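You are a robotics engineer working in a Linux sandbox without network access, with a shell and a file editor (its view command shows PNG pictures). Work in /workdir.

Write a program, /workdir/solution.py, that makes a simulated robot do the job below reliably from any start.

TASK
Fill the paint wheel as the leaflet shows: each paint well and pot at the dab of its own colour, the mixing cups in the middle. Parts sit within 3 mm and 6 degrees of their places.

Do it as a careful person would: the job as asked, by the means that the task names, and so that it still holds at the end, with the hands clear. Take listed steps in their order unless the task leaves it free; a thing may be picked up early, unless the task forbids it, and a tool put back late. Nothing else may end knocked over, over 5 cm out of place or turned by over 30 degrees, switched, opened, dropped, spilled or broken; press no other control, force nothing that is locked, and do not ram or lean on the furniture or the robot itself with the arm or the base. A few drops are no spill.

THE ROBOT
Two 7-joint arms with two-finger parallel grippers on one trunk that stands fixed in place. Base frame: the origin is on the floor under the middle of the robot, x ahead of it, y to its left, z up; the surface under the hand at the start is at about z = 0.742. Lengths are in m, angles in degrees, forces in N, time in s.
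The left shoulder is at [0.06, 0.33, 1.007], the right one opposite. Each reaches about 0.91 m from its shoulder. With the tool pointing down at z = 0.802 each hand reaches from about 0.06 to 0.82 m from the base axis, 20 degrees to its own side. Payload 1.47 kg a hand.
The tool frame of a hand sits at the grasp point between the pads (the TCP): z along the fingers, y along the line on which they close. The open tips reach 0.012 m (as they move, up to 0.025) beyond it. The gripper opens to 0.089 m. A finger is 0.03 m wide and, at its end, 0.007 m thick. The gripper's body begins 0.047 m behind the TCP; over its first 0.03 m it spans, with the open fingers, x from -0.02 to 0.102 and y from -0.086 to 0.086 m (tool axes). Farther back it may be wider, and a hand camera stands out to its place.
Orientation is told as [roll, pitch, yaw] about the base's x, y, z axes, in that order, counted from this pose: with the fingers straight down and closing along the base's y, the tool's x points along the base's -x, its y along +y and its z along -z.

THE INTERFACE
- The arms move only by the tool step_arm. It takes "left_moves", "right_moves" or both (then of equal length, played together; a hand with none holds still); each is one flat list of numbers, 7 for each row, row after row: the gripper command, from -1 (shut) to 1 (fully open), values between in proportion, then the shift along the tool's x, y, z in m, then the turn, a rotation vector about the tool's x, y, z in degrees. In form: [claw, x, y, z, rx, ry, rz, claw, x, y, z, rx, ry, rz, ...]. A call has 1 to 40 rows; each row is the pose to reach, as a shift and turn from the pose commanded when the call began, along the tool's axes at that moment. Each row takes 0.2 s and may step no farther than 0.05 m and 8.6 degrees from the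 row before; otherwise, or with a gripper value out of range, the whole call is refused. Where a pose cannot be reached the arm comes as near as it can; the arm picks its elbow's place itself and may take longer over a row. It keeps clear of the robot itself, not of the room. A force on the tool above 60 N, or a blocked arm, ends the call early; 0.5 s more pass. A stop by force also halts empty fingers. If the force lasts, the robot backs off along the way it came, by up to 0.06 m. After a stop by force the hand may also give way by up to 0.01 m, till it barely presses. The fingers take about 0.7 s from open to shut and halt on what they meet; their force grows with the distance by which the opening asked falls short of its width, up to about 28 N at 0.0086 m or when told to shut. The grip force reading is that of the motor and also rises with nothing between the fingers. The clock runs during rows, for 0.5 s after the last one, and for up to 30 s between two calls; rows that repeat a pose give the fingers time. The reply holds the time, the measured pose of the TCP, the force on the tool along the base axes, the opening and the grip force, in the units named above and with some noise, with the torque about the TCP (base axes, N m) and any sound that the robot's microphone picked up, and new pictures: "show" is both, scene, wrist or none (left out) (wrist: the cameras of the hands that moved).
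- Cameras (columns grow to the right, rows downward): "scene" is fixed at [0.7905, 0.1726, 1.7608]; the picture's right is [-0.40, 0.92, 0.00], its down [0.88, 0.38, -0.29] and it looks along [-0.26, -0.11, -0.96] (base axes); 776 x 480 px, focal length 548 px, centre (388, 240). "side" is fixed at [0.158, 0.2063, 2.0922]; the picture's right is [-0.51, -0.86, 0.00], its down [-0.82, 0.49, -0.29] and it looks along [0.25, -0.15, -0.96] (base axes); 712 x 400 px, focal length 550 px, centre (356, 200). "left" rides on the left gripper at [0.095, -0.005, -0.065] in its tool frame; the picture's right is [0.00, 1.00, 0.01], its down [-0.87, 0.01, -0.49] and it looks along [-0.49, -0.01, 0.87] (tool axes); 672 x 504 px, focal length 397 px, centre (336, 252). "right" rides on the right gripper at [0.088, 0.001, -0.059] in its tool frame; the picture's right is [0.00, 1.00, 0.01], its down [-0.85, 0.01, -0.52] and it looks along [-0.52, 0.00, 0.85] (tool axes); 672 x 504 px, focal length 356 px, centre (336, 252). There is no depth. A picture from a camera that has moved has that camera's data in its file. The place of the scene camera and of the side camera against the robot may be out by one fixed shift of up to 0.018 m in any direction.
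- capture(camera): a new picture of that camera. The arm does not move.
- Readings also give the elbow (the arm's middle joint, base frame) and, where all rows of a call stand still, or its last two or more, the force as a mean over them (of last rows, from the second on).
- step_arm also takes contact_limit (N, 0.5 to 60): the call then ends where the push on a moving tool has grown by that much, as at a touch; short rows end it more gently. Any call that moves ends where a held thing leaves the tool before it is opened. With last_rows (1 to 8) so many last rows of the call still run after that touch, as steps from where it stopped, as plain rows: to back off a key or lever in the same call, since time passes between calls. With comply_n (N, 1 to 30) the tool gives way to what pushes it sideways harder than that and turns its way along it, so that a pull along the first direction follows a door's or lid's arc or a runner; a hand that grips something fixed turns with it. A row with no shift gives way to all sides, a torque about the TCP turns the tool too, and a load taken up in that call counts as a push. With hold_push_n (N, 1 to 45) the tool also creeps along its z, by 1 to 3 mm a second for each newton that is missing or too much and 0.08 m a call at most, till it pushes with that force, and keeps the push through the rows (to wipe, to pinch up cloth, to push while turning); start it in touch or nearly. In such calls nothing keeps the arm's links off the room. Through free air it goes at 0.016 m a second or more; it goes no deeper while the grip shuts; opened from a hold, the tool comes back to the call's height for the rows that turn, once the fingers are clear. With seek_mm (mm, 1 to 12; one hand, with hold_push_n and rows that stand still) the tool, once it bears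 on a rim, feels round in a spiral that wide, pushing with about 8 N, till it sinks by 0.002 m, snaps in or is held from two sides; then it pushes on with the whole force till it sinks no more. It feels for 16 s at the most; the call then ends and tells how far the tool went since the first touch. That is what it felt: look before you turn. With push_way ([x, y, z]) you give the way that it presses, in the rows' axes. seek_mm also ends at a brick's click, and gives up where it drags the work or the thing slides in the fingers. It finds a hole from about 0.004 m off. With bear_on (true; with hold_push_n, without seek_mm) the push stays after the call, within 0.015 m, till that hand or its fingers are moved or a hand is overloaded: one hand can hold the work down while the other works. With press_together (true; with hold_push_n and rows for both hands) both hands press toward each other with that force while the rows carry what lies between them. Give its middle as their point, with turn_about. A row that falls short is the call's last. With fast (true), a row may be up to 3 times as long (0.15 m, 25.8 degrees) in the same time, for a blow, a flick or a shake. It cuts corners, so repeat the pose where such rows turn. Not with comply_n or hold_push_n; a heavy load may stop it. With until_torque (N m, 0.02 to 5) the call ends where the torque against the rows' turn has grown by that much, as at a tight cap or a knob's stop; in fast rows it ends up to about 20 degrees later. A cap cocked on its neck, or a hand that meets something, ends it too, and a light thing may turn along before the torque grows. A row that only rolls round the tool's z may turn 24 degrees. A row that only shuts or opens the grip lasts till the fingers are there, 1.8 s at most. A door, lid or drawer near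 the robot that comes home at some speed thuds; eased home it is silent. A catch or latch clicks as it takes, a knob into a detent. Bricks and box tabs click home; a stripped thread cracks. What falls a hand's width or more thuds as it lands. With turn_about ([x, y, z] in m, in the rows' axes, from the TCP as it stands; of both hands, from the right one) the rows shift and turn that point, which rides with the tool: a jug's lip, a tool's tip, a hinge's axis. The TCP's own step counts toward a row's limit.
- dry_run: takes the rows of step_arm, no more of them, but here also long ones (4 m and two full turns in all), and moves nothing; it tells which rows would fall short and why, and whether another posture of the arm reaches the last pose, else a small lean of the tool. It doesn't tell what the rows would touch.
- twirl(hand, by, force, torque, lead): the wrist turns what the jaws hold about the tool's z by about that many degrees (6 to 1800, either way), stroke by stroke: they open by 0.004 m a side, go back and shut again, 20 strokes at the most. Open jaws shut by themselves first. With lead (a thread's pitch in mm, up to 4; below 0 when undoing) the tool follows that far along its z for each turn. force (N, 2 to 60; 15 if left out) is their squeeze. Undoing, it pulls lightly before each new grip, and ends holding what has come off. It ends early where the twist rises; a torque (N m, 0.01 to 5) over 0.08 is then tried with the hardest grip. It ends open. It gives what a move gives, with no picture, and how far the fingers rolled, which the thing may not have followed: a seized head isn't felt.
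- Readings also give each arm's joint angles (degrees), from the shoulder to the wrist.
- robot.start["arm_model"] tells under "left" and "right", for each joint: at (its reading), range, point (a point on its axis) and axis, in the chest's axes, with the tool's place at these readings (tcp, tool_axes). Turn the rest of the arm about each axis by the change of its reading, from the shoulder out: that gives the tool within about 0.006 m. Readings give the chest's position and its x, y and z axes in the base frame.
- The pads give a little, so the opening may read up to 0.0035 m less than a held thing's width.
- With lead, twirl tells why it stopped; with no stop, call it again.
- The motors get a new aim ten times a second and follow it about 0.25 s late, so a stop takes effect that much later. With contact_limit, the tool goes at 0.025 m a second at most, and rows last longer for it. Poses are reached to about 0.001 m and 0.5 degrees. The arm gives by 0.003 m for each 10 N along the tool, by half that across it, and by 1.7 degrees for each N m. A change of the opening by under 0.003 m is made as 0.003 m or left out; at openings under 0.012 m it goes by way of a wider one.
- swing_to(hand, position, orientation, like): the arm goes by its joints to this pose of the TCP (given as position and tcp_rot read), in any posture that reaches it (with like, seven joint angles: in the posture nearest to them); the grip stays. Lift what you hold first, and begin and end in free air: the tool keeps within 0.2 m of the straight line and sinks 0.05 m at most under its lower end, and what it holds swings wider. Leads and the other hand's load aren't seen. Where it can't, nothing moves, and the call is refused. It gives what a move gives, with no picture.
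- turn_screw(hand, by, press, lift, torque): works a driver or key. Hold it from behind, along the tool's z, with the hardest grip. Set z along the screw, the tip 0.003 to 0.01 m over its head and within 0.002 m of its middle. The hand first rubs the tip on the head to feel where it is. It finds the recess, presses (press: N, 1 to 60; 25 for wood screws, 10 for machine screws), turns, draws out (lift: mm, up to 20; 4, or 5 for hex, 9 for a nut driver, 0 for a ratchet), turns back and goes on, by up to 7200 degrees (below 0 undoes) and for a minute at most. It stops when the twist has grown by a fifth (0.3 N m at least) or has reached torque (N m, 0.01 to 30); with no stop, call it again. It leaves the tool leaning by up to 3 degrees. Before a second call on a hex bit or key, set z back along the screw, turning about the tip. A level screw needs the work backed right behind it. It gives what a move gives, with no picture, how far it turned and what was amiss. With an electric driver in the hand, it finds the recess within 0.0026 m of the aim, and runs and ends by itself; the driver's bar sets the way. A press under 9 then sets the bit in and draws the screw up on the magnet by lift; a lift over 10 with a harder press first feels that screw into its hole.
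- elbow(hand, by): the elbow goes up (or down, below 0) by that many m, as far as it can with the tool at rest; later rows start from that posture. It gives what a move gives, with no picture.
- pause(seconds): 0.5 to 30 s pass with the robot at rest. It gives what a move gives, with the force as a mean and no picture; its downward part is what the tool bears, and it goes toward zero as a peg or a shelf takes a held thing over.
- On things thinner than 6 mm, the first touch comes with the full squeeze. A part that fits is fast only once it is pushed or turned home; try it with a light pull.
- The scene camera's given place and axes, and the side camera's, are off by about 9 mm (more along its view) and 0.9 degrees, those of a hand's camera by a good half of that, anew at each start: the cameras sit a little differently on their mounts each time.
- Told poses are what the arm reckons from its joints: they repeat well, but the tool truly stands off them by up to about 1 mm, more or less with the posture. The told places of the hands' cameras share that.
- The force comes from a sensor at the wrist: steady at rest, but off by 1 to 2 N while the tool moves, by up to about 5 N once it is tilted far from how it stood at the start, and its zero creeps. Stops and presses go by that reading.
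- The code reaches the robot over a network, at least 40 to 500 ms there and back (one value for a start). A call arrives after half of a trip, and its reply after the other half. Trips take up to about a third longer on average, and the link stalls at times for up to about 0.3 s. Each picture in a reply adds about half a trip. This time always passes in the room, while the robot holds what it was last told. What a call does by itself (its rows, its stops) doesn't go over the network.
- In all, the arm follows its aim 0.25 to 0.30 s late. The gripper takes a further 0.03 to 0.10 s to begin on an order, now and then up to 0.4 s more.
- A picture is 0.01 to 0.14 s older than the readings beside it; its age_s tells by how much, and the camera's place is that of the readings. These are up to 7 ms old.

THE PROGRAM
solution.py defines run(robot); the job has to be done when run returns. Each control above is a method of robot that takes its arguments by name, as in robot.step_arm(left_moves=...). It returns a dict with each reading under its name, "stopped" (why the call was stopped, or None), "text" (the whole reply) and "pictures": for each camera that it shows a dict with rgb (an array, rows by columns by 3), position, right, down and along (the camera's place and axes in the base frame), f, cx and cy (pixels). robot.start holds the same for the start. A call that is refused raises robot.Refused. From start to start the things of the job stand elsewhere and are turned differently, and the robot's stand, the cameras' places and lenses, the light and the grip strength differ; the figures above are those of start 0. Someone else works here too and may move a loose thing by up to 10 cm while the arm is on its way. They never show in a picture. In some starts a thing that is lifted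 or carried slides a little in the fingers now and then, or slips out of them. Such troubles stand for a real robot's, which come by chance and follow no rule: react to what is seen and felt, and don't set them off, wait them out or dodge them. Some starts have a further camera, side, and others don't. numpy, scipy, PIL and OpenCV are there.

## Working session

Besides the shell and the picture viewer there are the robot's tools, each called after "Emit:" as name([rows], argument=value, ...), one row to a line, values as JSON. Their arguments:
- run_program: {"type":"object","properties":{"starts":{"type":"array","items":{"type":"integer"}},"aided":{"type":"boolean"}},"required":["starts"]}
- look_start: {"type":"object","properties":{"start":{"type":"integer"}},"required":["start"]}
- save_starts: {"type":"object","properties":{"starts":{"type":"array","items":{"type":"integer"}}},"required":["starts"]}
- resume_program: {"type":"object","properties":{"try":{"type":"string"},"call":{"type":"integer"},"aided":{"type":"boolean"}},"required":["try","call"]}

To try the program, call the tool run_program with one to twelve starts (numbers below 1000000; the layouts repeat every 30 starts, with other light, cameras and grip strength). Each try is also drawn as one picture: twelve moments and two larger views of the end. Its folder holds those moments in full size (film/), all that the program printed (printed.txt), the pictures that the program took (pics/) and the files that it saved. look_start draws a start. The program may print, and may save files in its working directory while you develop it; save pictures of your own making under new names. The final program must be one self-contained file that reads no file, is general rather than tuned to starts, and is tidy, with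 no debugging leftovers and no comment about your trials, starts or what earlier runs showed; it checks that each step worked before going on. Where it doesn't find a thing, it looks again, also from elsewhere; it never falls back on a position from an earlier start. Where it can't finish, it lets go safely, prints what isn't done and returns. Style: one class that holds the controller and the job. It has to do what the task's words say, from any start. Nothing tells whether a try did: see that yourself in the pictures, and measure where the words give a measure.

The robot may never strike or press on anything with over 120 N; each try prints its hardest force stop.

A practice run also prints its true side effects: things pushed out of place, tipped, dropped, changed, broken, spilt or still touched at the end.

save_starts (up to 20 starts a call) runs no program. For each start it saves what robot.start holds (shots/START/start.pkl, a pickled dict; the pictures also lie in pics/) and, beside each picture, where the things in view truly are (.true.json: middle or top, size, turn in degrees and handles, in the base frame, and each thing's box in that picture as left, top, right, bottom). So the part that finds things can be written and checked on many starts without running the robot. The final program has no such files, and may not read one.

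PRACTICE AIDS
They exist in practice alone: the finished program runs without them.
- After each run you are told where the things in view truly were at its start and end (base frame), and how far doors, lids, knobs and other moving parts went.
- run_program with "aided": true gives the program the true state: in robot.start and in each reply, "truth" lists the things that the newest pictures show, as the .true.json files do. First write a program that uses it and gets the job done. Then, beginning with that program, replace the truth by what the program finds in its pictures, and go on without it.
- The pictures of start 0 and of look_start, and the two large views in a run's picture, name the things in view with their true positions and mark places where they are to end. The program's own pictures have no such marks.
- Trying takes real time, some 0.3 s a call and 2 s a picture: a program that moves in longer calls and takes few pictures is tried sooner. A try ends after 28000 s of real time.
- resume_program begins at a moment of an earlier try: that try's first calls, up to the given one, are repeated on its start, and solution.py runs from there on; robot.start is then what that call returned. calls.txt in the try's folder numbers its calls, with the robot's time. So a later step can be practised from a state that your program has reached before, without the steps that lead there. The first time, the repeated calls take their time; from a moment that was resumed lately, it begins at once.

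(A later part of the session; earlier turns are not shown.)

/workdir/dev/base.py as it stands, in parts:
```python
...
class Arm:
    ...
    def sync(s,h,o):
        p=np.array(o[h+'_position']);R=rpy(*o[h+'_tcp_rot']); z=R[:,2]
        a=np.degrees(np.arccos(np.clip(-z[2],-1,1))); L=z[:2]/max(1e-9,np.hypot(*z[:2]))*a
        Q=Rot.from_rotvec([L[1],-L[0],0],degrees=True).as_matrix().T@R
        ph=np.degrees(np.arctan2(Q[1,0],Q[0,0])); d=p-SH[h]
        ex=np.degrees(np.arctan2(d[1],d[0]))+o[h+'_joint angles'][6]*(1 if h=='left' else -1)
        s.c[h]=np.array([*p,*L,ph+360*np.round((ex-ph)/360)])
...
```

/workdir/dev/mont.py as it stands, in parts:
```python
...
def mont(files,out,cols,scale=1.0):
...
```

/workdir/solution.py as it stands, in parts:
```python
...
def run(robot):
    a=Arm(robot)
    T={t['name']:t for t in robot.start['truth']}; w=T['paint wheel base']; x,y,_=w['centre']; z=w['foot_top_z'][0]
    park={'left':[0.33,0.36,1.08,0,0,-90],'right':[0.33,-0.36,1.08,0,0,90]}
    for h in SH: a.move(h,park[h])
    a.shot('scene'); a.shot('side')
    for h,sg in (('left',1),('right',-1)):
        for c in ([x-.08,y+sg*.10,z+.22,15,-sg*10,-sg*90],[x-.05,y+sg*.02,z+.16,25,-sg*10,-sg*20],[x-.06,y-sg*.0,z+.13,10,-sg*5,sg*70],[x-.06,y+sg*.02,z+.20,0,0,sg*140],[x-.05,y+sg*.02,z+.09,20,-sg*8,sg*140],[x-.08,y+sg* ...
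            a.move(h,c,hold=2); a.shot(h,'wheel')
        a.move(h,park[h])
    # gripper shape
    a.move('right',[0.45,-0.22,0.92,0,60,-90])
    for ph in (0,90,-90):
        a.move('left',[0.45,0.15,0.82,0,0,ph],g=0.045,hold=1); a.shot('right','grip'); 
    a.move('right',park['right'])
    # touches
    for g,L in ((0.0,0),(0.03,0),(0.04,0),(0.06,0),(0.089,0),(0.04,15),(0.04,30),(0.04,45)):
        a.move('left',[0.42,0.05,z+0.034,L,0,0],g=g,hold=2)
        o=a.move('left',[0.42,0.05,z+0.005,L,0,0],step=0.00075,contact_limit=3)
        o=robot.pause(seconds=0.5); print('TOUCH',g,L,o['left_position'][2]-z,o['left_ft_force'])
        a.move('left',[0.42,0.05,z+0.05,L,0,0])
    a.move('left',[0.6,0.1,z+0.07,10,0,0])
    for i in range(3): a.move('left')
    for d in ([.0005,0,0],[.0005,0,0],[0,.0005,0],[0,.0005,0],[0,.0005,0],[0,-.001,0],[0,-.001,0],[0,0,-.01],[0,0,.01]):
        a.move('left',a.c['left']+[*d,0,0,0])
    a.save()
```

Emit:
run_program(starts=[1], aided=true)

```text
start 1: the program ran to its end; ended at 166 s after 91 calls; force stops 0; side effects: none; picture: runs/005_start1/film.png
truly, at the start (base frame, m): paint wheel base middle [0.624, 0.028, 0.752], turned -86.0 degrees; lemon yellow paint well middle [0.658, -0.197, 0.751], turned -77.0 degrees; ochre paint well middle [0.4, 0.183, 0.751], turned 57.0 degrees; orange paint well middle [0.73, 0.392, 0.751], turned -19.0 degrees; scarlet paint well middle [0.586, -0.161, 0.751], turned -87.0 degrees; rose paint well middle [0.677, 0.28, 0.751], turned -138.0 degrees; violet paint well middle [0.491, -0.368, 0.751], turned -176.0 degrees; ultramarine paint well middle [0.516, 0.281, 0.751], turned -171.0 degrees; turquoise paint well middle [0.606, -0.257, 0.751], turned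 -16.0 degrees; sap green paint well middle [0.706, -0.172, 0.751], turned 89.0 degrees; umber paint well middle [0.764, -0.156, 0.751], turned 159.0 degrees; pale grey paint well middle [0.789, -0.313, 0.751], turned -153.0 degrees; lamp black paint well middle [0.61, 0.297, 0.751], turned 175.0 degrees; sky blue gouache pot middle [0.594, 0.196, 0.753], turned 128.0 degrees; mint green gouache pot middle [0.855, -0.216, 0.753], turned 129.0 degrees; crimson gouache pot middle [0.691, -0.321, 0.753], turned 14.0 degrees
truly, at the end (base frame, m): paint wheel base middle [0.624, 0.028, 0.752], turned -86.0 degrees; lemon yellow paint well middle [0.658, -0.197, 0.751], turned -77.0 degrees; ochre paint well middle [0.4, 0.183, 0.751], turned 57.0 degrees; orange paint well middle [0.73, 0.392, 0.751], turned -19.0 degrees; scarlet paint well middle [0.586, -0.161, 0.751], turned -87.0 degrees; rose paint well middle [0.677, 0.28, 0.751], turned -138.0 degrees; violet paint well middle [0.491, -0.368, 0.751], turned -176.0 degrees; ultramarine paint well middle [0.516, 0.281, 0.751], turned -171.0 degrees; turquoise paint well middle [0.606, -0.257, 0.751], turned -16.0 degrees; sap green paint well middle [0.706, -0.172, 0.751], turned 89.0 degrees; umber paint well middle [0.764, -0.156, 0.751], turned 159.0 degrees; pale grey paint well middle [0.789, -0.313, 0.751], turned -153.0 degrees; lamp black paint well middle [0.61, 0.297, 0.751], turned 175.0 degrees; sky blue gouache pot middle [0.594, 0.196, 0.753], turned 128.0 degrees; mint green gouache pot middle [0.855, -0.216, 0.753], turned 129.0 degrees; crimson gouache pot middle [0.691, -0.321, 0.753], turned 14.0 degrees
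8.8, 32.3, 148.5]
["left joints allow a turn about the tool's z of: [330.0, -20.0]", "stopped in row 13 (left hand): the force on the tool changed by as much as was asked; the commanded pose now lies on the row's line, as far along as the tool got"]
TOUCH 0.04 45 0.02749999999999997 [-0.3, -0.5, 0.2]
l 154.1 [0.42, 0.05, 0.792, 45.0, 0.0, 0.0] e [-0.3  0.9  0.1] [-0.1 -0.   0. ] F [-0.7, -0.3, -0.4] 0.0396 None [46.7, 11.1, -1.0, 143.1, -105.1, 31.5, 143.7]
l 155.9 [0.6, 0.1, 0.812, 10.0, 0.0, 0.0] e [-0.6  0.1  0.4] [-0.3  0.1  0.2] F [-0.2, 0.2, -0.6] 0.0396 None [5.4, 29.4, 20.0, 108.7, -22.7, 36.2, 40.1]
l 156.7 [0.6, 0.1, 0.812, 10.0, 0.0, 0.0] e [-0.6  0.   0.4] [-0.3 -0.   0.1] F [-0.3, -0.1, -0.3] 0.0396 None [5.5, 29.3, 20.0, 108.8, -22.8, 36.0, 40.2]
l 157.6 [0.6, 0.1, 0.812, 10.0, 0.0, 0.0] e [-0.6  0.   0.4] [-0.3 -0.   0.1] F [0.0, -0.1, -0.1] 0.0396 None [5.5, 29.3, 20.0, 108.8, -22.8, 36.0, 40.2]
l 158.4 [0.6, 0.1, 0.812, 10.0, 0.0, 0.0] e [-0.6  0.   0.4] [-0.3 -0.   0.1] F [-0.2, -0.1, -0.3] 0.0396 None [5.5, 29.3, 20.0, 108.8, -22.8, 36.0, 40.2]
l 159.2 [0.6005, 0.1, 0.812, 10.0, 0.0, 0.0] e [-0.2  0.8  0.6] [-0.3 -0.   0.1] F [-0.6, -0.5, -0.2] 0.0396 None [5.4, 29.4, 19.9, 108.7, -22.8, 36.1, 40.1]
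l 160.1 [0.601, 0.1, 0.812, 10.0, 0.0, 0.0] e [-0.1 -0.3  0.3] [-0.3 -0.   0.1] F [-0.3, -0.4, -0.3] 0.0396 None [5.6, 29.6, 19.9, 108.4, -22.8, 36.2, 40.2]
l 160.9 [0.601, 0.1005, 0.812, 10.0, 0.0, 0.0] e [0.3 0.7 0.3] [-0.3 -0.   0.1] F [-0.1, -0.5, -0.6] 0.0396 None [5.4, 29.5, 19.9, 108.5, -22.8, 36.1, 40.0]
l 161.7 [0.601, 0.101, 0.812, 10.0, 0.0, 0.0] e [0.3 0.  0.3] [-0.3 -0.   0.1] F [-0.2, -0.5, -0.4] 0.0396 None [5.4, 29.5, 19.9, 108.5, -22.8, 36.1, 40.0]
l 162.6 [0.601, 0.1015, 0.812, 10.0, 0.0, 0.0] e [ 0.3 -0.5  0.3] [-0.3 -0.   0.1] F [-0.1, -0.4, -0.4] 0.0396 None [5.4, 29.5, 19.9, 108.5, -22.8, 36.1, 40.0]
l 163.4 [0.601, 0.1005, 0.812, 10.0, 0.0, 0.0] e [0.3 0.5 0.3] [-0.3 -0.   0.1] F [-0.2, -0.6, -0.3] 0.0396 None [5.4, 29.5, 19.9, 108.5, -22.8, 36.1, 40.0]
l 164.2 [0.601, 0.0995, 0.812, 10.0, 0.0, 0.0] e [-0.2  0.1  0.5] [-0.2 -0.   0.2] F [0.0, -0.5, -0.3] 0.0396 None [5.6, 29.6, 19.9, 108.4, -22.8, 36.2, 40.2]
l 165.1 [0.601, 0.0995, 0.802, 10.0, 0.0, 0.0] e [0.  0.1 0.4] [-0.2 -0.   0.2] F [-0.3, -0.4, 0.0] 0.0396 None [6.0, 30.7, 19.3, 108.4, -23.5, 35.1, 40.7]
l 165.9 [0.601, 0.0995, 0.812, 10.0, 0.0, 0.0] e [-0.3  0.   0.1] [-0.3 -0.   0.1] F [-0.5, -0.3, -0.2] 0.0396 None [5.7, 29.6, 19.8, 108.5, -22.8, 36.1, 40.1]
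```

```bash
cd /workdir; head -26 runs/005_start1/printed.txt | sed 's/F \[[^]]*\]//' | cut -c1-200; grep -B2 TOUCH runs/005_start1/printed.txt | grep -v stopped | cut -c1-130| grep TOUCH; python3 - <<'E'
import pickle,sys
sys.path.insert(0,'dev'); from mont import mont
D=pickle.load(open('runs/005_start1/data.pkl','rb'))
mont([s['pic']['rgb'][...,::-1] for s in D['shots'] if s['tag']=='grip']+[s['pic']['rgb'][...,::-1][:,:672] for s in D['shots'][:3]],'view/a.png',3,.9)
mont([s['pic']['rgb'][...,::-1] for s in D['shots'] if s['tag']=='wheel'],'view/b.png',4,.55)
E
```

```text
l 3.2 [0.33, 0.36, 1.08, 0.0, 0.0, -90.0] e [ 0.2 -0.2  0.2] [ 0.  -0.3 -0. ]  0.0888 None [34.4, -47.0, -25.1, 132.1, -18.2, 91.6, -74.0]
r 6.5 [0.33, -0.36, 1.08, 0.0, 0.0, 90.0] e [-1.   0.1 -0.3] [0.1 0.1 0. ]  0.0888 None [30.6, -45.7, -23.2, 132.2, -16.3, 91.1, -76.3]
l 9.5 [0.544, 0.128, 0.962, 15.0, -10.0, -90.0] e [-0.5 -0.2 -0.1] [0.3 0.  0.2]  0.0888 None [50.1, -0.6, -28.4, 124.3, 4.9, 38.9, -71.5]
l 12.7 [0.574, 0.048, 0.902, 25.0, -10.0, -20.0] e [0.2 0.1 0.2] [-0.1 -0.1 -0.1]  0.0888 None [61.4, 14.8, -32.1, 123.5, 11.2, 17.4, 2.0]
l 16.5 [0.564, 0.028, 0.872, 10.0, -5.0, 70.0] e [ 0.1 -0.5  0. ] [ 0.1 -0.  -0.1]  0.0888 None [71.4, 28.5, -44.8, 108.1, 27.9, 42.6, 82.7]
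l 19.8 [0.564, 0.048, 0.942, 0.0, 0.0, 140.0] e [-0.  -0.3  0.4] [0.1 0.2 0.1]  0.0888 None [74.3, 35.2, -59.3, 90.8, 31.3, 72.3, 149.9]
l 21.6 [0.574, 0.048, 0.832, 20.0, -8.0, 140.0] e [-0.1  0.  -0.1] [ 0.1  0.1 -0.1]  0.0888 None [79.5, 34.4, -51.2, 117.3, 51.1, 26.1, 134.5]
l 25.6 [0.544, 0.078, 0.807, 0.0, 0.0, 40.0] e [ 0.1 -0.2  0.5] [-0.2 -0.1  0. ]  0.0888 None [59.7, 31.3, -35.6, 109.2, 24.5, 47.0, 51.1]
l 29.7 [0.544, 0.078, 0.807, 0.0, 0.0, -60.0] e [ 0.1 -0.3 -0.1] [ 0.1 -0.  -0.1]  0.0888 None [42.8, 27.2, -16.6, 109.8, 10.6, 44.4, -39.7]
l 33.9 [0.544, 0.078, 0.807, 0.0, 0.0, -170.0] e [ 0.1 -0.1  0.1] [ 0.  -0.1 -0.1]  0.0888 None [24.2, 26.2, 3.6, 110.0, -2.4, 43.9, -141.0]
l 37.7 [0.33, 0.36, 1.08, 0.0, 0.0, -90.0] e [ 1.  -0.1  0.1] [ 0.1 -0.  -0.1]  0.0888 None [6.9, -40.8, -8.6, 132.6, -5.7, 87.8, -89.6]
r 40.5 [0.544, -0.072, 0.962, 15.0, 10.0, 90.0] e [ 0.  -0.3 -0.2] [ 0.2  0.1 -0.1]  0.0888 None [44.9, 3.8, -17.7, 119.7, 5.2, 38.8, -66.0]
r 43.8 [0.574, 0.008, 0.902, 25.0, 10.0, 20.0] e [ 0.1 -0.2  0.3] [ 0.1 -0.2  0.1]  0.0888 None [60.4, 19.3, -27.0, 116.8, 5.8, 19.6, 11.7]
r 47.6 [0.564, 0.028, 0.872, 10.0, 5.0, -70.0] e [ 0.2 -0.4 -0.1] [ 0.1  0.1 -0. ]  0.0888 None [67.8, 32.0, -37.5, 100.1, 24.6, 44.7, 90.4]
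r 50.8 [0.564, 0.008, 0.942, 0.0, 0.0, -140.0] e [-0.2 -0.9  0.3] [-0.2 -0.1 -0. ]  0.0888 None [70.3, 37.8, -51.5, 82.4, 29.7, 74.0, 156.6]
r 52.7 [0.574, 0.008, 0.832, 20.0, 8.0, -140.0] e [ 0.4 -0.4  0.2] [ 0.   0.  -0.1]  0.0888 None [78.6, 37.3, -47.0, 110.9, 44.9, 26.9, 145.0]
r 56.7 [0.544, -0.022, 0.807, 0.0, 0.0, -40.0] e [0.1 0.  0.4] [ 0.2 -0.1 -0. ]  0.0888 None [56.3, 33.9, -27.5, 102.1, 20.1, 48.7, 59.4]
r 60.7 [0.544, -0.022, 0.807, 0.0, 0.0, 60.0] e [0.2 0.4 0.3] [ 0.1 -0.3 -0.1]  0.0888 None [40.3, 30.9, -8.9, 102.6, 6.1, 46.6, -31.3]
r 64.9 [0.544, -0.022, 0.807, 0.0, 0.0, 170.0] e [0.5 0.3 0.1] [ 0.1 -0.2 -0.1]  0.0888 None [23.5, 31.1, 10.2, 102.5, -7.4, 46.7, -132.6]
r 68.7 [0.33, -0.36, 1.08, 0.0, 0.0, 90.0] e [ 0.4  0.  -0.6] [ 0.1 -0.  -0.2]  0.0888 None [0.9, -40.5, -4.8, 132.9, -3.0, 87.6, -92.5]
r 74.6 [0.45, -0.22, 0.92, 0.0, 60.0, -90.0] e [0.6 0.6 0.1] [ 0.  -0.2 -0.1]  0.0888 None [-13.2, 2.0, 0.8, 136.5, 61.0, 75.3, 41.7]
l 78.6 [0.45, 0.15, 0.82, 0.0, 0.0, 0.0] e [-0.3  0.2  0.1] [ 0.1 -0.2 -0.1]  0.0452 None [1.8, 6.7, 23.0, 136.5, -4.6, 37.3, 28.2]
l 82.0 [0.45, 0.15, 0.82, 0.0, 0.0, 90.0] e [0.1 0.1 0. ] [ 0.2 -0.   0. ]  0.0452 None [9.2, 6.6, 15.6, 136.3, -3.2, 37.5, 117.2]
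l 87.8 [0.45, 0.15, 0.82, 0.0, 0.0, -90.0] e [-0.2 -0.1  0.1] [-0.1 -0.1 -0.1]  0.0452 None [-2.8, 7.0, 27.5, 136.5, -5.2, 37.2, -61.4]
r 93.8 [0.33, -0.36, 1.08, 0.0, 0.0, 90.0] e [ 0.5  0.  -0.4] [-0.1  0.   0. ]  0.0888 None [2.0, -40.5, -5.5, 132.8, -3.6, 87.6, -92.0]
l 97.3 [0.42, 0.05, 0.776, 0.0, 0.0, 0.0] e [-0.3 -0.3  0.1] [ 0.1 -0.2  0. ]  0.0 None [17.1, 17.6, 20.3, 131.5, -11.7, 32.3, 46.4]
TOUCH 0.0 0 0.02429999999999999 [0.0, -0.4, -0.2]
TOUCH 0.03 0 0.025000000000000022 [-0.2, -0.1, -0.1]
TOUCH 0.04 0 0.02400000000000002 [0.3, -0.2, 0.0]
TOUCH 0.06 0 0.021100000000000008 [-0.1, -0.4, -0.1]
TOUCH 0.089 0 0.0121 [-0.5, -0.3, 0.2]
TOUCH 0.04 15 0.027100000000000013 [0.0, -0.3, -0.1]
TOUCH 0.04 30 0.027900000000000036 [-0.2, -0.2, 0.3]
TOUCH 0.04 45 0.02749999999999997 [-0.3, -0.5, 0.2]
```

View /workdir/view/a.png

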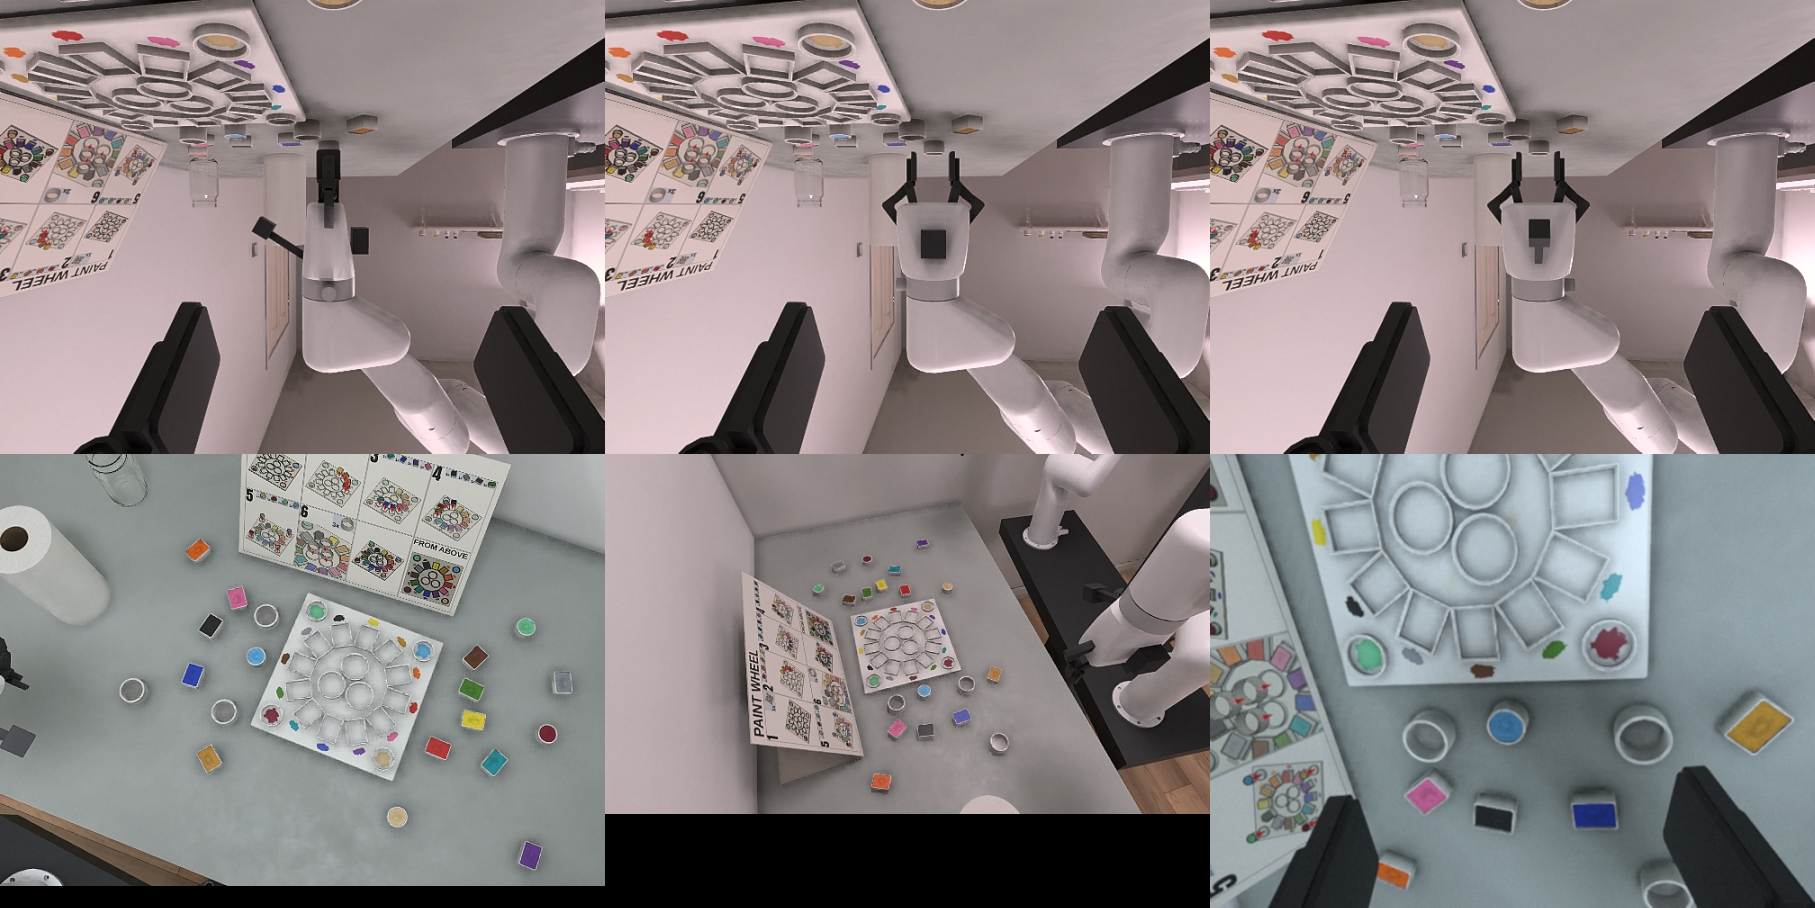

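View /workdir/view/b.png

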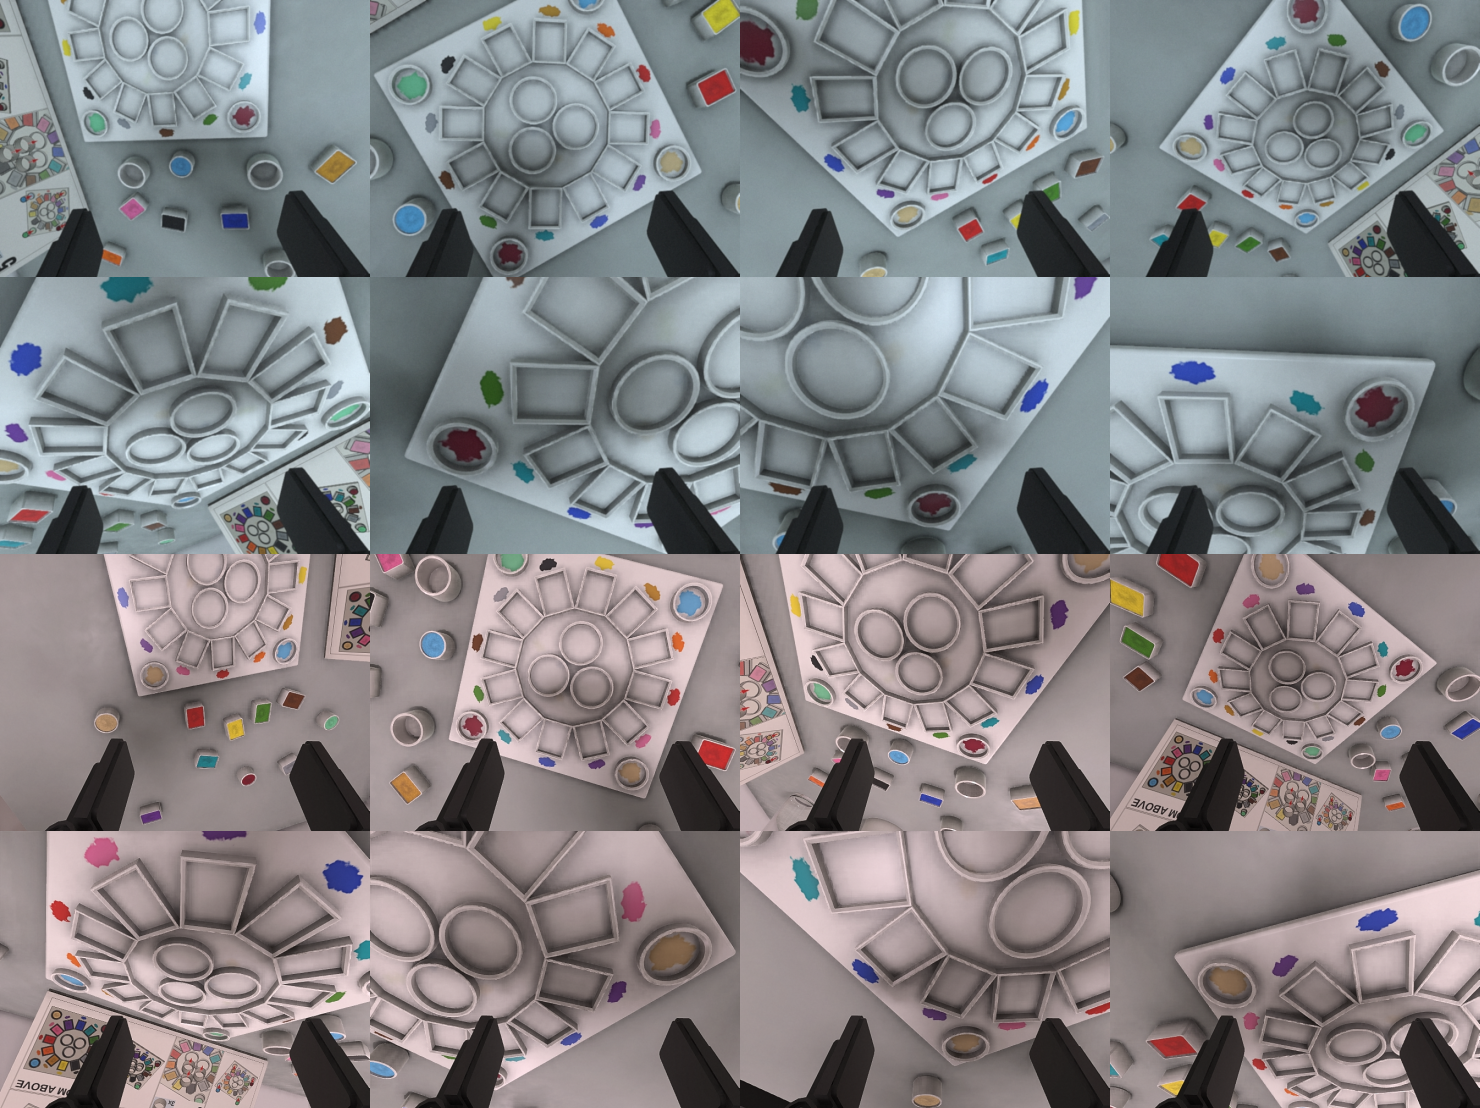

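```bash
cd /workdir; cat > dev/geo.py <<'E'
import numpy as np,cv2,pickle,json,glob
def cam(p):
    R=np.stack([p['right'],p['down'],p['along']],1); u,_,v=np.linalg.svd(R)
    return dict(R=u@v,p=np.array(p['position']),f=p['f'],c=np.array([p['cx']-.5,p['cy']-.5]),rgb=p['rgb'])
def proj(c,P):
    q=(P-c['p'])@c['R']; return q[...,:2]/np.maximum(q[...,2:],1e-3)*c['f']+c['c']
def plane(c,o,ex,ey,w,h,res):
    j,i=np.meshgrid(np.arange(w),np.arange(h))
    P=np.array(o)+((j-w/2)*res)[...,None]*np.array(ex)+((i-h/2)*res)[...,None]*np.array(ey)
    uv=proj(c,P).astype(np.float32)
    return cv2.remap(c['rgb'],uv[...,0],uv[...,1],cv2.INTER_CUBIC)
def grid(im,step,res):
    im=im[...,::-1].copy(); h,w=im.shape[:2]; o=im.copy()
    for k in range(-40,41):
        x=int(round(w/2+k*step/res)); y=int(round(h/2+k*step/res))
        cv2.line(o,(x,0),(x,h),(0,0,255) if k else (0,255,0),1);cv2.line(o,(0,y),(w,y),(0,0,255) if k else (0,255,0),1)
    im=cv2.addWeighted(im,.7,o,.3,0)
    for k in range(-40,41):
        x=int(round(w/2+k*step/res)); y=int(round(h/2+k*step/res))
        cv2.putText(im,str(round(k*step*1000)),(x,12),0,.35,(0,255,255));cv2.putText(im,str(round(k*step*1000)),(0,y),0,.35,(0,255,255))
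    return im
def truth(s):
    T={}
    for f in glob.glob(f'/workdir/shots/{s%30}/pics/*.true.json'):
        for t in json.load(open(f))['things']: T[t['name']]=t
    return T
E
python3 - <<'E'
import sys; sys.path.insert(0,'dev')
from geo import *; from mont import mont
D=pickle.load(open('runs/005_start1/data.pkl','rb'))
W=[s for s in D['shots'] if s['tag']=='wheel'];G=[s for s in D['shots'] if s['tag']=='grip']
a=np.radians(-86)
ex=[np.cos(a),np.sin(a),0];ey=[np.sin(a),-np.cos(a),0]
A=grid(plane(cam(W[9]['pic']),[.624,.028,.761],ex,ey,900,900,.000333),.02,.000333)
B=[grid(plane(cam(g['pic']),[.45,.15,.82+.14],[1,0,0],[0,0,-1],480,900,.0006),.02,.0006) for g in G[:2]]
cv2.imwrite('view/a.png',np.hstack([A]+B))
E
```

```text
(no output)
```

View /workdir/view/a.png

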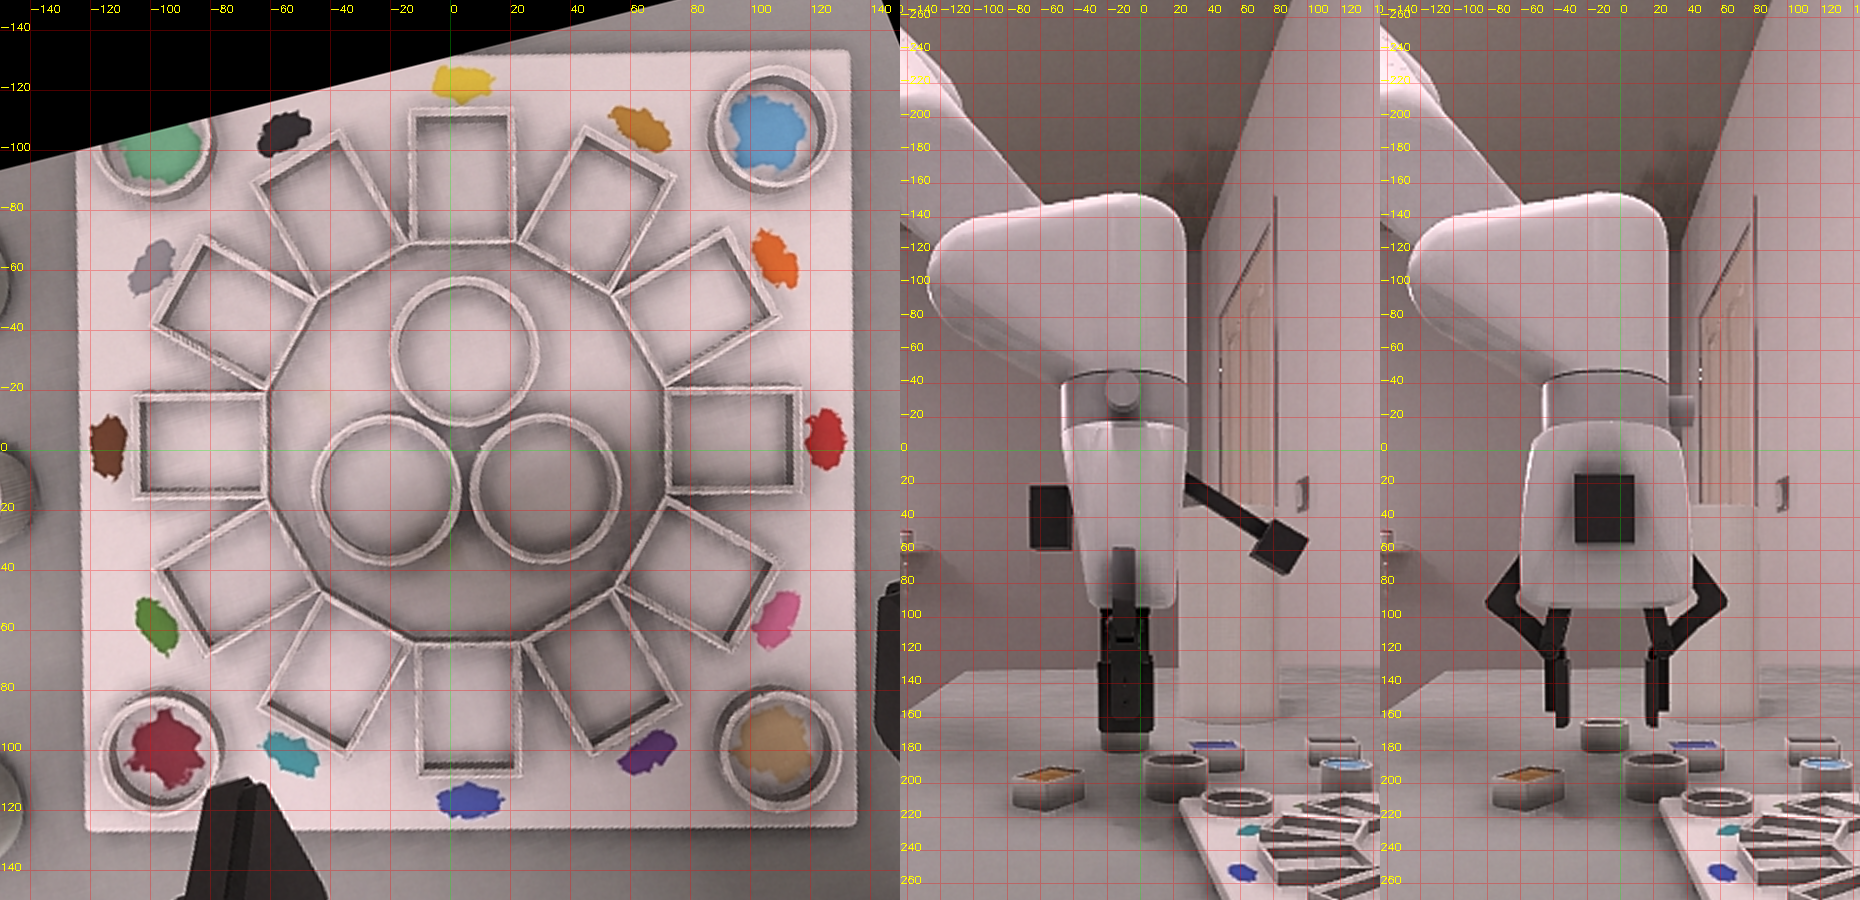

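```bash
cd /workdir; cat > dev/fitdims.py <<'E'
import sys; sys.path.insert(0,'/workdir/dev')
from geo import *; from mont import mont
from scipy.optimize import least_squares
from scipy.spatial.transform import Rotation as Rot
from scipy.ndimage import gaussian_filter1d
def model(d):
    r0,r1,hw,cc,cr,mc,mr=d; P=[];N=[];K=[]
    for k in range(12):
        a=k*np.pi/6;e=np.array([np.cos(a),np.sin(a)]);t=np.array([-e[1],e[0]])
        for u in np.linspace(-.65,.65,4):
            P+=[e*r0+t*u*hw,e*r1+t*u*hw];N+=[-e,e];K+=[0,1]
        for u in np.linspace(.3,.85,4):
            for s in(1,-1): P+=[e*(r0+u*(r1-r0))+t*s*hw];N+=[t*s];K+=[2]
    A=np.arange(20)*np.pi/10;U=np.c_[np.cos(A),np.sin(A)]
    for x in(1,-1):
        for y in(1,-1): P+=list(U*cr+[x*cc,y*cc]);N+=list(U);K+=[3]*20
    for a in np.radians([90,210,330]): P+=list(U*mr+[mc*np.cos(a),mc*np.sin(a)]);N+=list(U);K+=[4]*20
    return np.c_[np.array(P),np.zeros(len(P))]/1000,np.c_[np.array(N),np.zeros(len(P))],np.array(K)
D=pickle.load(open(sys.argv[1]+'/data.pkl','rb'))
W=[s for s in D['shots'] if s['tag']=='wheel']; C=[cam(s['pic']) for s in W]; H=[int(s['cam']=='right') for s in W]
b=truth(int(sys.argv[1].split('start')[1]))['paint wheel base']
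x0=np.r_[np.array(b['centre'][:2])*1000,b['foot_top_z'][1]*1000,b['yaw'],np.array([67,110.5,17,102.5,19,30.7,23.5])*b['size'][0]/.266,np.zeros(16+3*len(W))]
def world(x):
    P,N,K=model(x[4:11]);R=Rot.from_euler('z',x[3],degrees=True).as_matrix(); return P@R.T+x[:3]/1000,N@R.T,K
def pr(x,i,P):
    c=C[i];m=x[11+8*H[i]:19+8*H[i]]
    R=c['R']@Rot.from_rotvec(m[3:6],degrees=True).as_matrix(); p=c['p']+c['R']@m[:3]/1000+x[27+3*i:30+3*i]/1000
    q=(P-p)@R;u=q[...,:2]/np.maximum(q[...,2:],1e-3); u=u*(1+m[6]/100+m[7]/100*np.minimum((u**2).sum(-1,keepdims=True),2))
    return u*c['f']+c['c']
WID=np.array([2.2,2.2,2.2,2.8,2.8])
def measure(x,i,T,ret=False):
    P,N,K=world(x);Tn=np.cross([0,0,1],N);g=C[i]['rgb'].astype(np.float32).mean(2)
    dt=.1;t=np.arange(-T-4,T+4.01,dt)
    uv=pr(x,i,P[:,None,None]+N[:,None,None]*t[None,:,None,None]/1000+Tn[:,None,None]*np.linspace(-1.5,1.5,5)[:,None]/1000).astype(np.float32)
    v=cv2.remap(g,uv[...,0].reshape(len(P),-1),uv[...,1].reshape(len(P),-1),cv2.INTER_LINEAR).reshape(uv.shape[:3]).mean(2)
    ok=v.min(1)>45
    if ret: return t,v,ok,K,((C[i]['p']-P)*N).sum(1)/(C[i]['p']-P)[:,2]
    d=gaussian_filter1d(np.log(v+5),max(2.5,T),axis=1,order=1)
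    k=np.round(WID[K]/2/dt).astype(int);j=np.arange(40,len(t)-40)
    r=np.take_along_axis(d,j-k[:,None],1)-np.take_along_axis(d,j+k[:,None],1)
    off=t[j][r.argmax(1)];Q=P+N*off[:,None]/1000
    u=pr(x,i,Q);tt=pr(x,i,Q+Tn*1e-4)-u;m=np.c_[-tt[:,1],tt[:,0]];m/=np.linalg.norm(m,axis=1)[:,None]+1e-12
    return ok,u[ok],m[ok],off
x=x0.copy()
for T in (7,5,3,2,1.2,.8):
    M=[measure(x,i,T) for i in range(len(W))]
    def res(x):
        P,N,K=world(x); r=[((pr(x,i,P[ok])-u)*m).sum(1) for i,(ok,u,m,_) in enumerate(M)]
        r=np.concatenate(r); s=T*.5; r=np.sign(r)*np.sqrt(np.log1p((r/s)**2))*.5
        pri=np.r_[np.tile([4,4,4,.5,.5,.5]+([1,1] if T<2 and len(sys.argv)>2 else [.001,.001]),2),np.full(3*len(W),.4)]
        return np.r_[r,x[11:]/pri,(x-x0)[4:11]/(.05 if T>2.5 else 3)]
    x=least_squares(res,x,max_nfev=12).x
    print(T,x[:11].round(2),[round(float(np.median(abs(m[3][m[0]]))),2) for m in M])
print(x[11:27].reshape(2,8).round(2));print(x[27:].reshape(-1,3).T.round(2))
print('norm',(x[4:11]/x[7]*104).round(2))
pickle.dump(x,open(sys.argv[1]+'/x.pkl','wb'))
PR=[measure(x,i,3,True) for i in range(len(W))]; t=PR[0][0]
V=np.concatenate([p[1][p[2]] for p in PR]);K=np.concatenate([p[3][p[2]] for p in PR]);S=np.concatenate([p[4][p[2]] for p in PR])
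V=V/V[:,65:76].mean(1,keepdims=True)
ims=[]
for k in range(5):
    o=np.argsort(S[K==k]); im=cv2.resize(np.clip(V[K==k][o]*300-100,0,255).astype(np.uint8),(282,700),interpolation=cv2.INTER_AREA)
    im=cv2.cvtColor(im,cv2.COLOR_GRAY2BGR)
    for q in range(1,282,20): im[::6,q]=(0,0,255)
    for yy in range(20,700,70): cv2.putText(im,'%.2f'%S[K==k][o][int(yy/700*len(o))],(0,yy),0,.4,(255,0,0))
    ims.append(im)
mont(ims,'view/a.png',5)
E
time python3 dev/fitdims.py runs/005_start1 f
```

```text
7 [623.31  28.56 759.64 -85.49  67.01 110.48  16.94 102.53  18.96  30.68
  23.49] [1.5, 2.3, 2.4, 1.7, 2.1, 2.25, 1.0, 1.2, 4.25, 3.9, 4.9, 4.8, 4.9, 4.2, 3.3, 4.4]
5 [623.33  28.61 759.4  -85.42  67.03 110.46  16.89 102.57  18.95  30.67
  23.5 ] [0.3, 0.3, 0.4, 0.4, 0.8, 0.4, 0.3, 0.6, 0.4, 0.5, 0.5, 0.7, 0.55, 0.3, 0.3, 0.5]
3 [623.41  28.61 759.28 -85.42  67.07 110.4   16.8  102.61  18.91  30.63
  23.5 ] [0.3, 0.3, 0.4, 0.4, 0.8, 0.4, 0.4, 0.6, 0.3, 0.3, 0.5, 0.5, 0.8, 0.5, 0.3, 0.7]
2 [623.31  28.6  759.03 -85.44  67.25 109.67  16.38 103.26  18.35  30.39
  23.41] [0.2, 0.2, 0.4, 0.4, 0.9, 0.4, 0.4, 0.5, 0.3, 0.3, 0.4, 0.4, 0.8, 0.5, 0.3, 0.65]
1.2 [623.38  28.57 759.02 -85.47  67.38 109.8   16.4  103.44  18.41  30.46
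  23.44] [0.2, 0.2, 0.2, 0.2, 0.6, 0.2, 0.1, 0.3, 0.1, 0.1, 0.1, 0.2, 0.6, 0.2, 0.1, 0.3]
0.8 [623.38  28.57 758.91 -85.48  67.38 109.78  16.38 103.44  18.41  30.47
  23.44] [0.2, 0.2, 0.2, 0.2, 0.4, 0.2, 0.1, 0.3, 0.1, 0.1, 0.1, 0.1, 0.3, 0.1, 0.1, 0.2]
[[ 0.47 -0.97  0.12  0.08  0.37  0.06 -0.3   0.02]
 [-3.59  0.05  2.33 -0.15 -0.56  0.09 -0.05  0.01]]
[[ 0.2   0.45  0.23 -0.01  0.05  0.09  0.15  0.05 -0.15 -0.36 -0.23 -0.1
  -0.3  -0.07 -0.02  0.04]
 [ 0.17 -0.09 -0.03 -0.51 -0.07 -0.09 -0.14  0.38  0.11  0.07 -0.16  0.01
   0.1   0.13  0.18 -0.05]
 [ 0.09  0.22  0.16  0.04  0.23 -0.04 -0.17 -0.19 -0.25 -0.08  0.08  0.06
   0.05 -0.05  0.11 -0.26]]
norm [ 67.75 110.38  16.47 104.    18.51  30.64  23.57]
real	0m11.827s
user	0m18.258s
sys	0m0.572s
```

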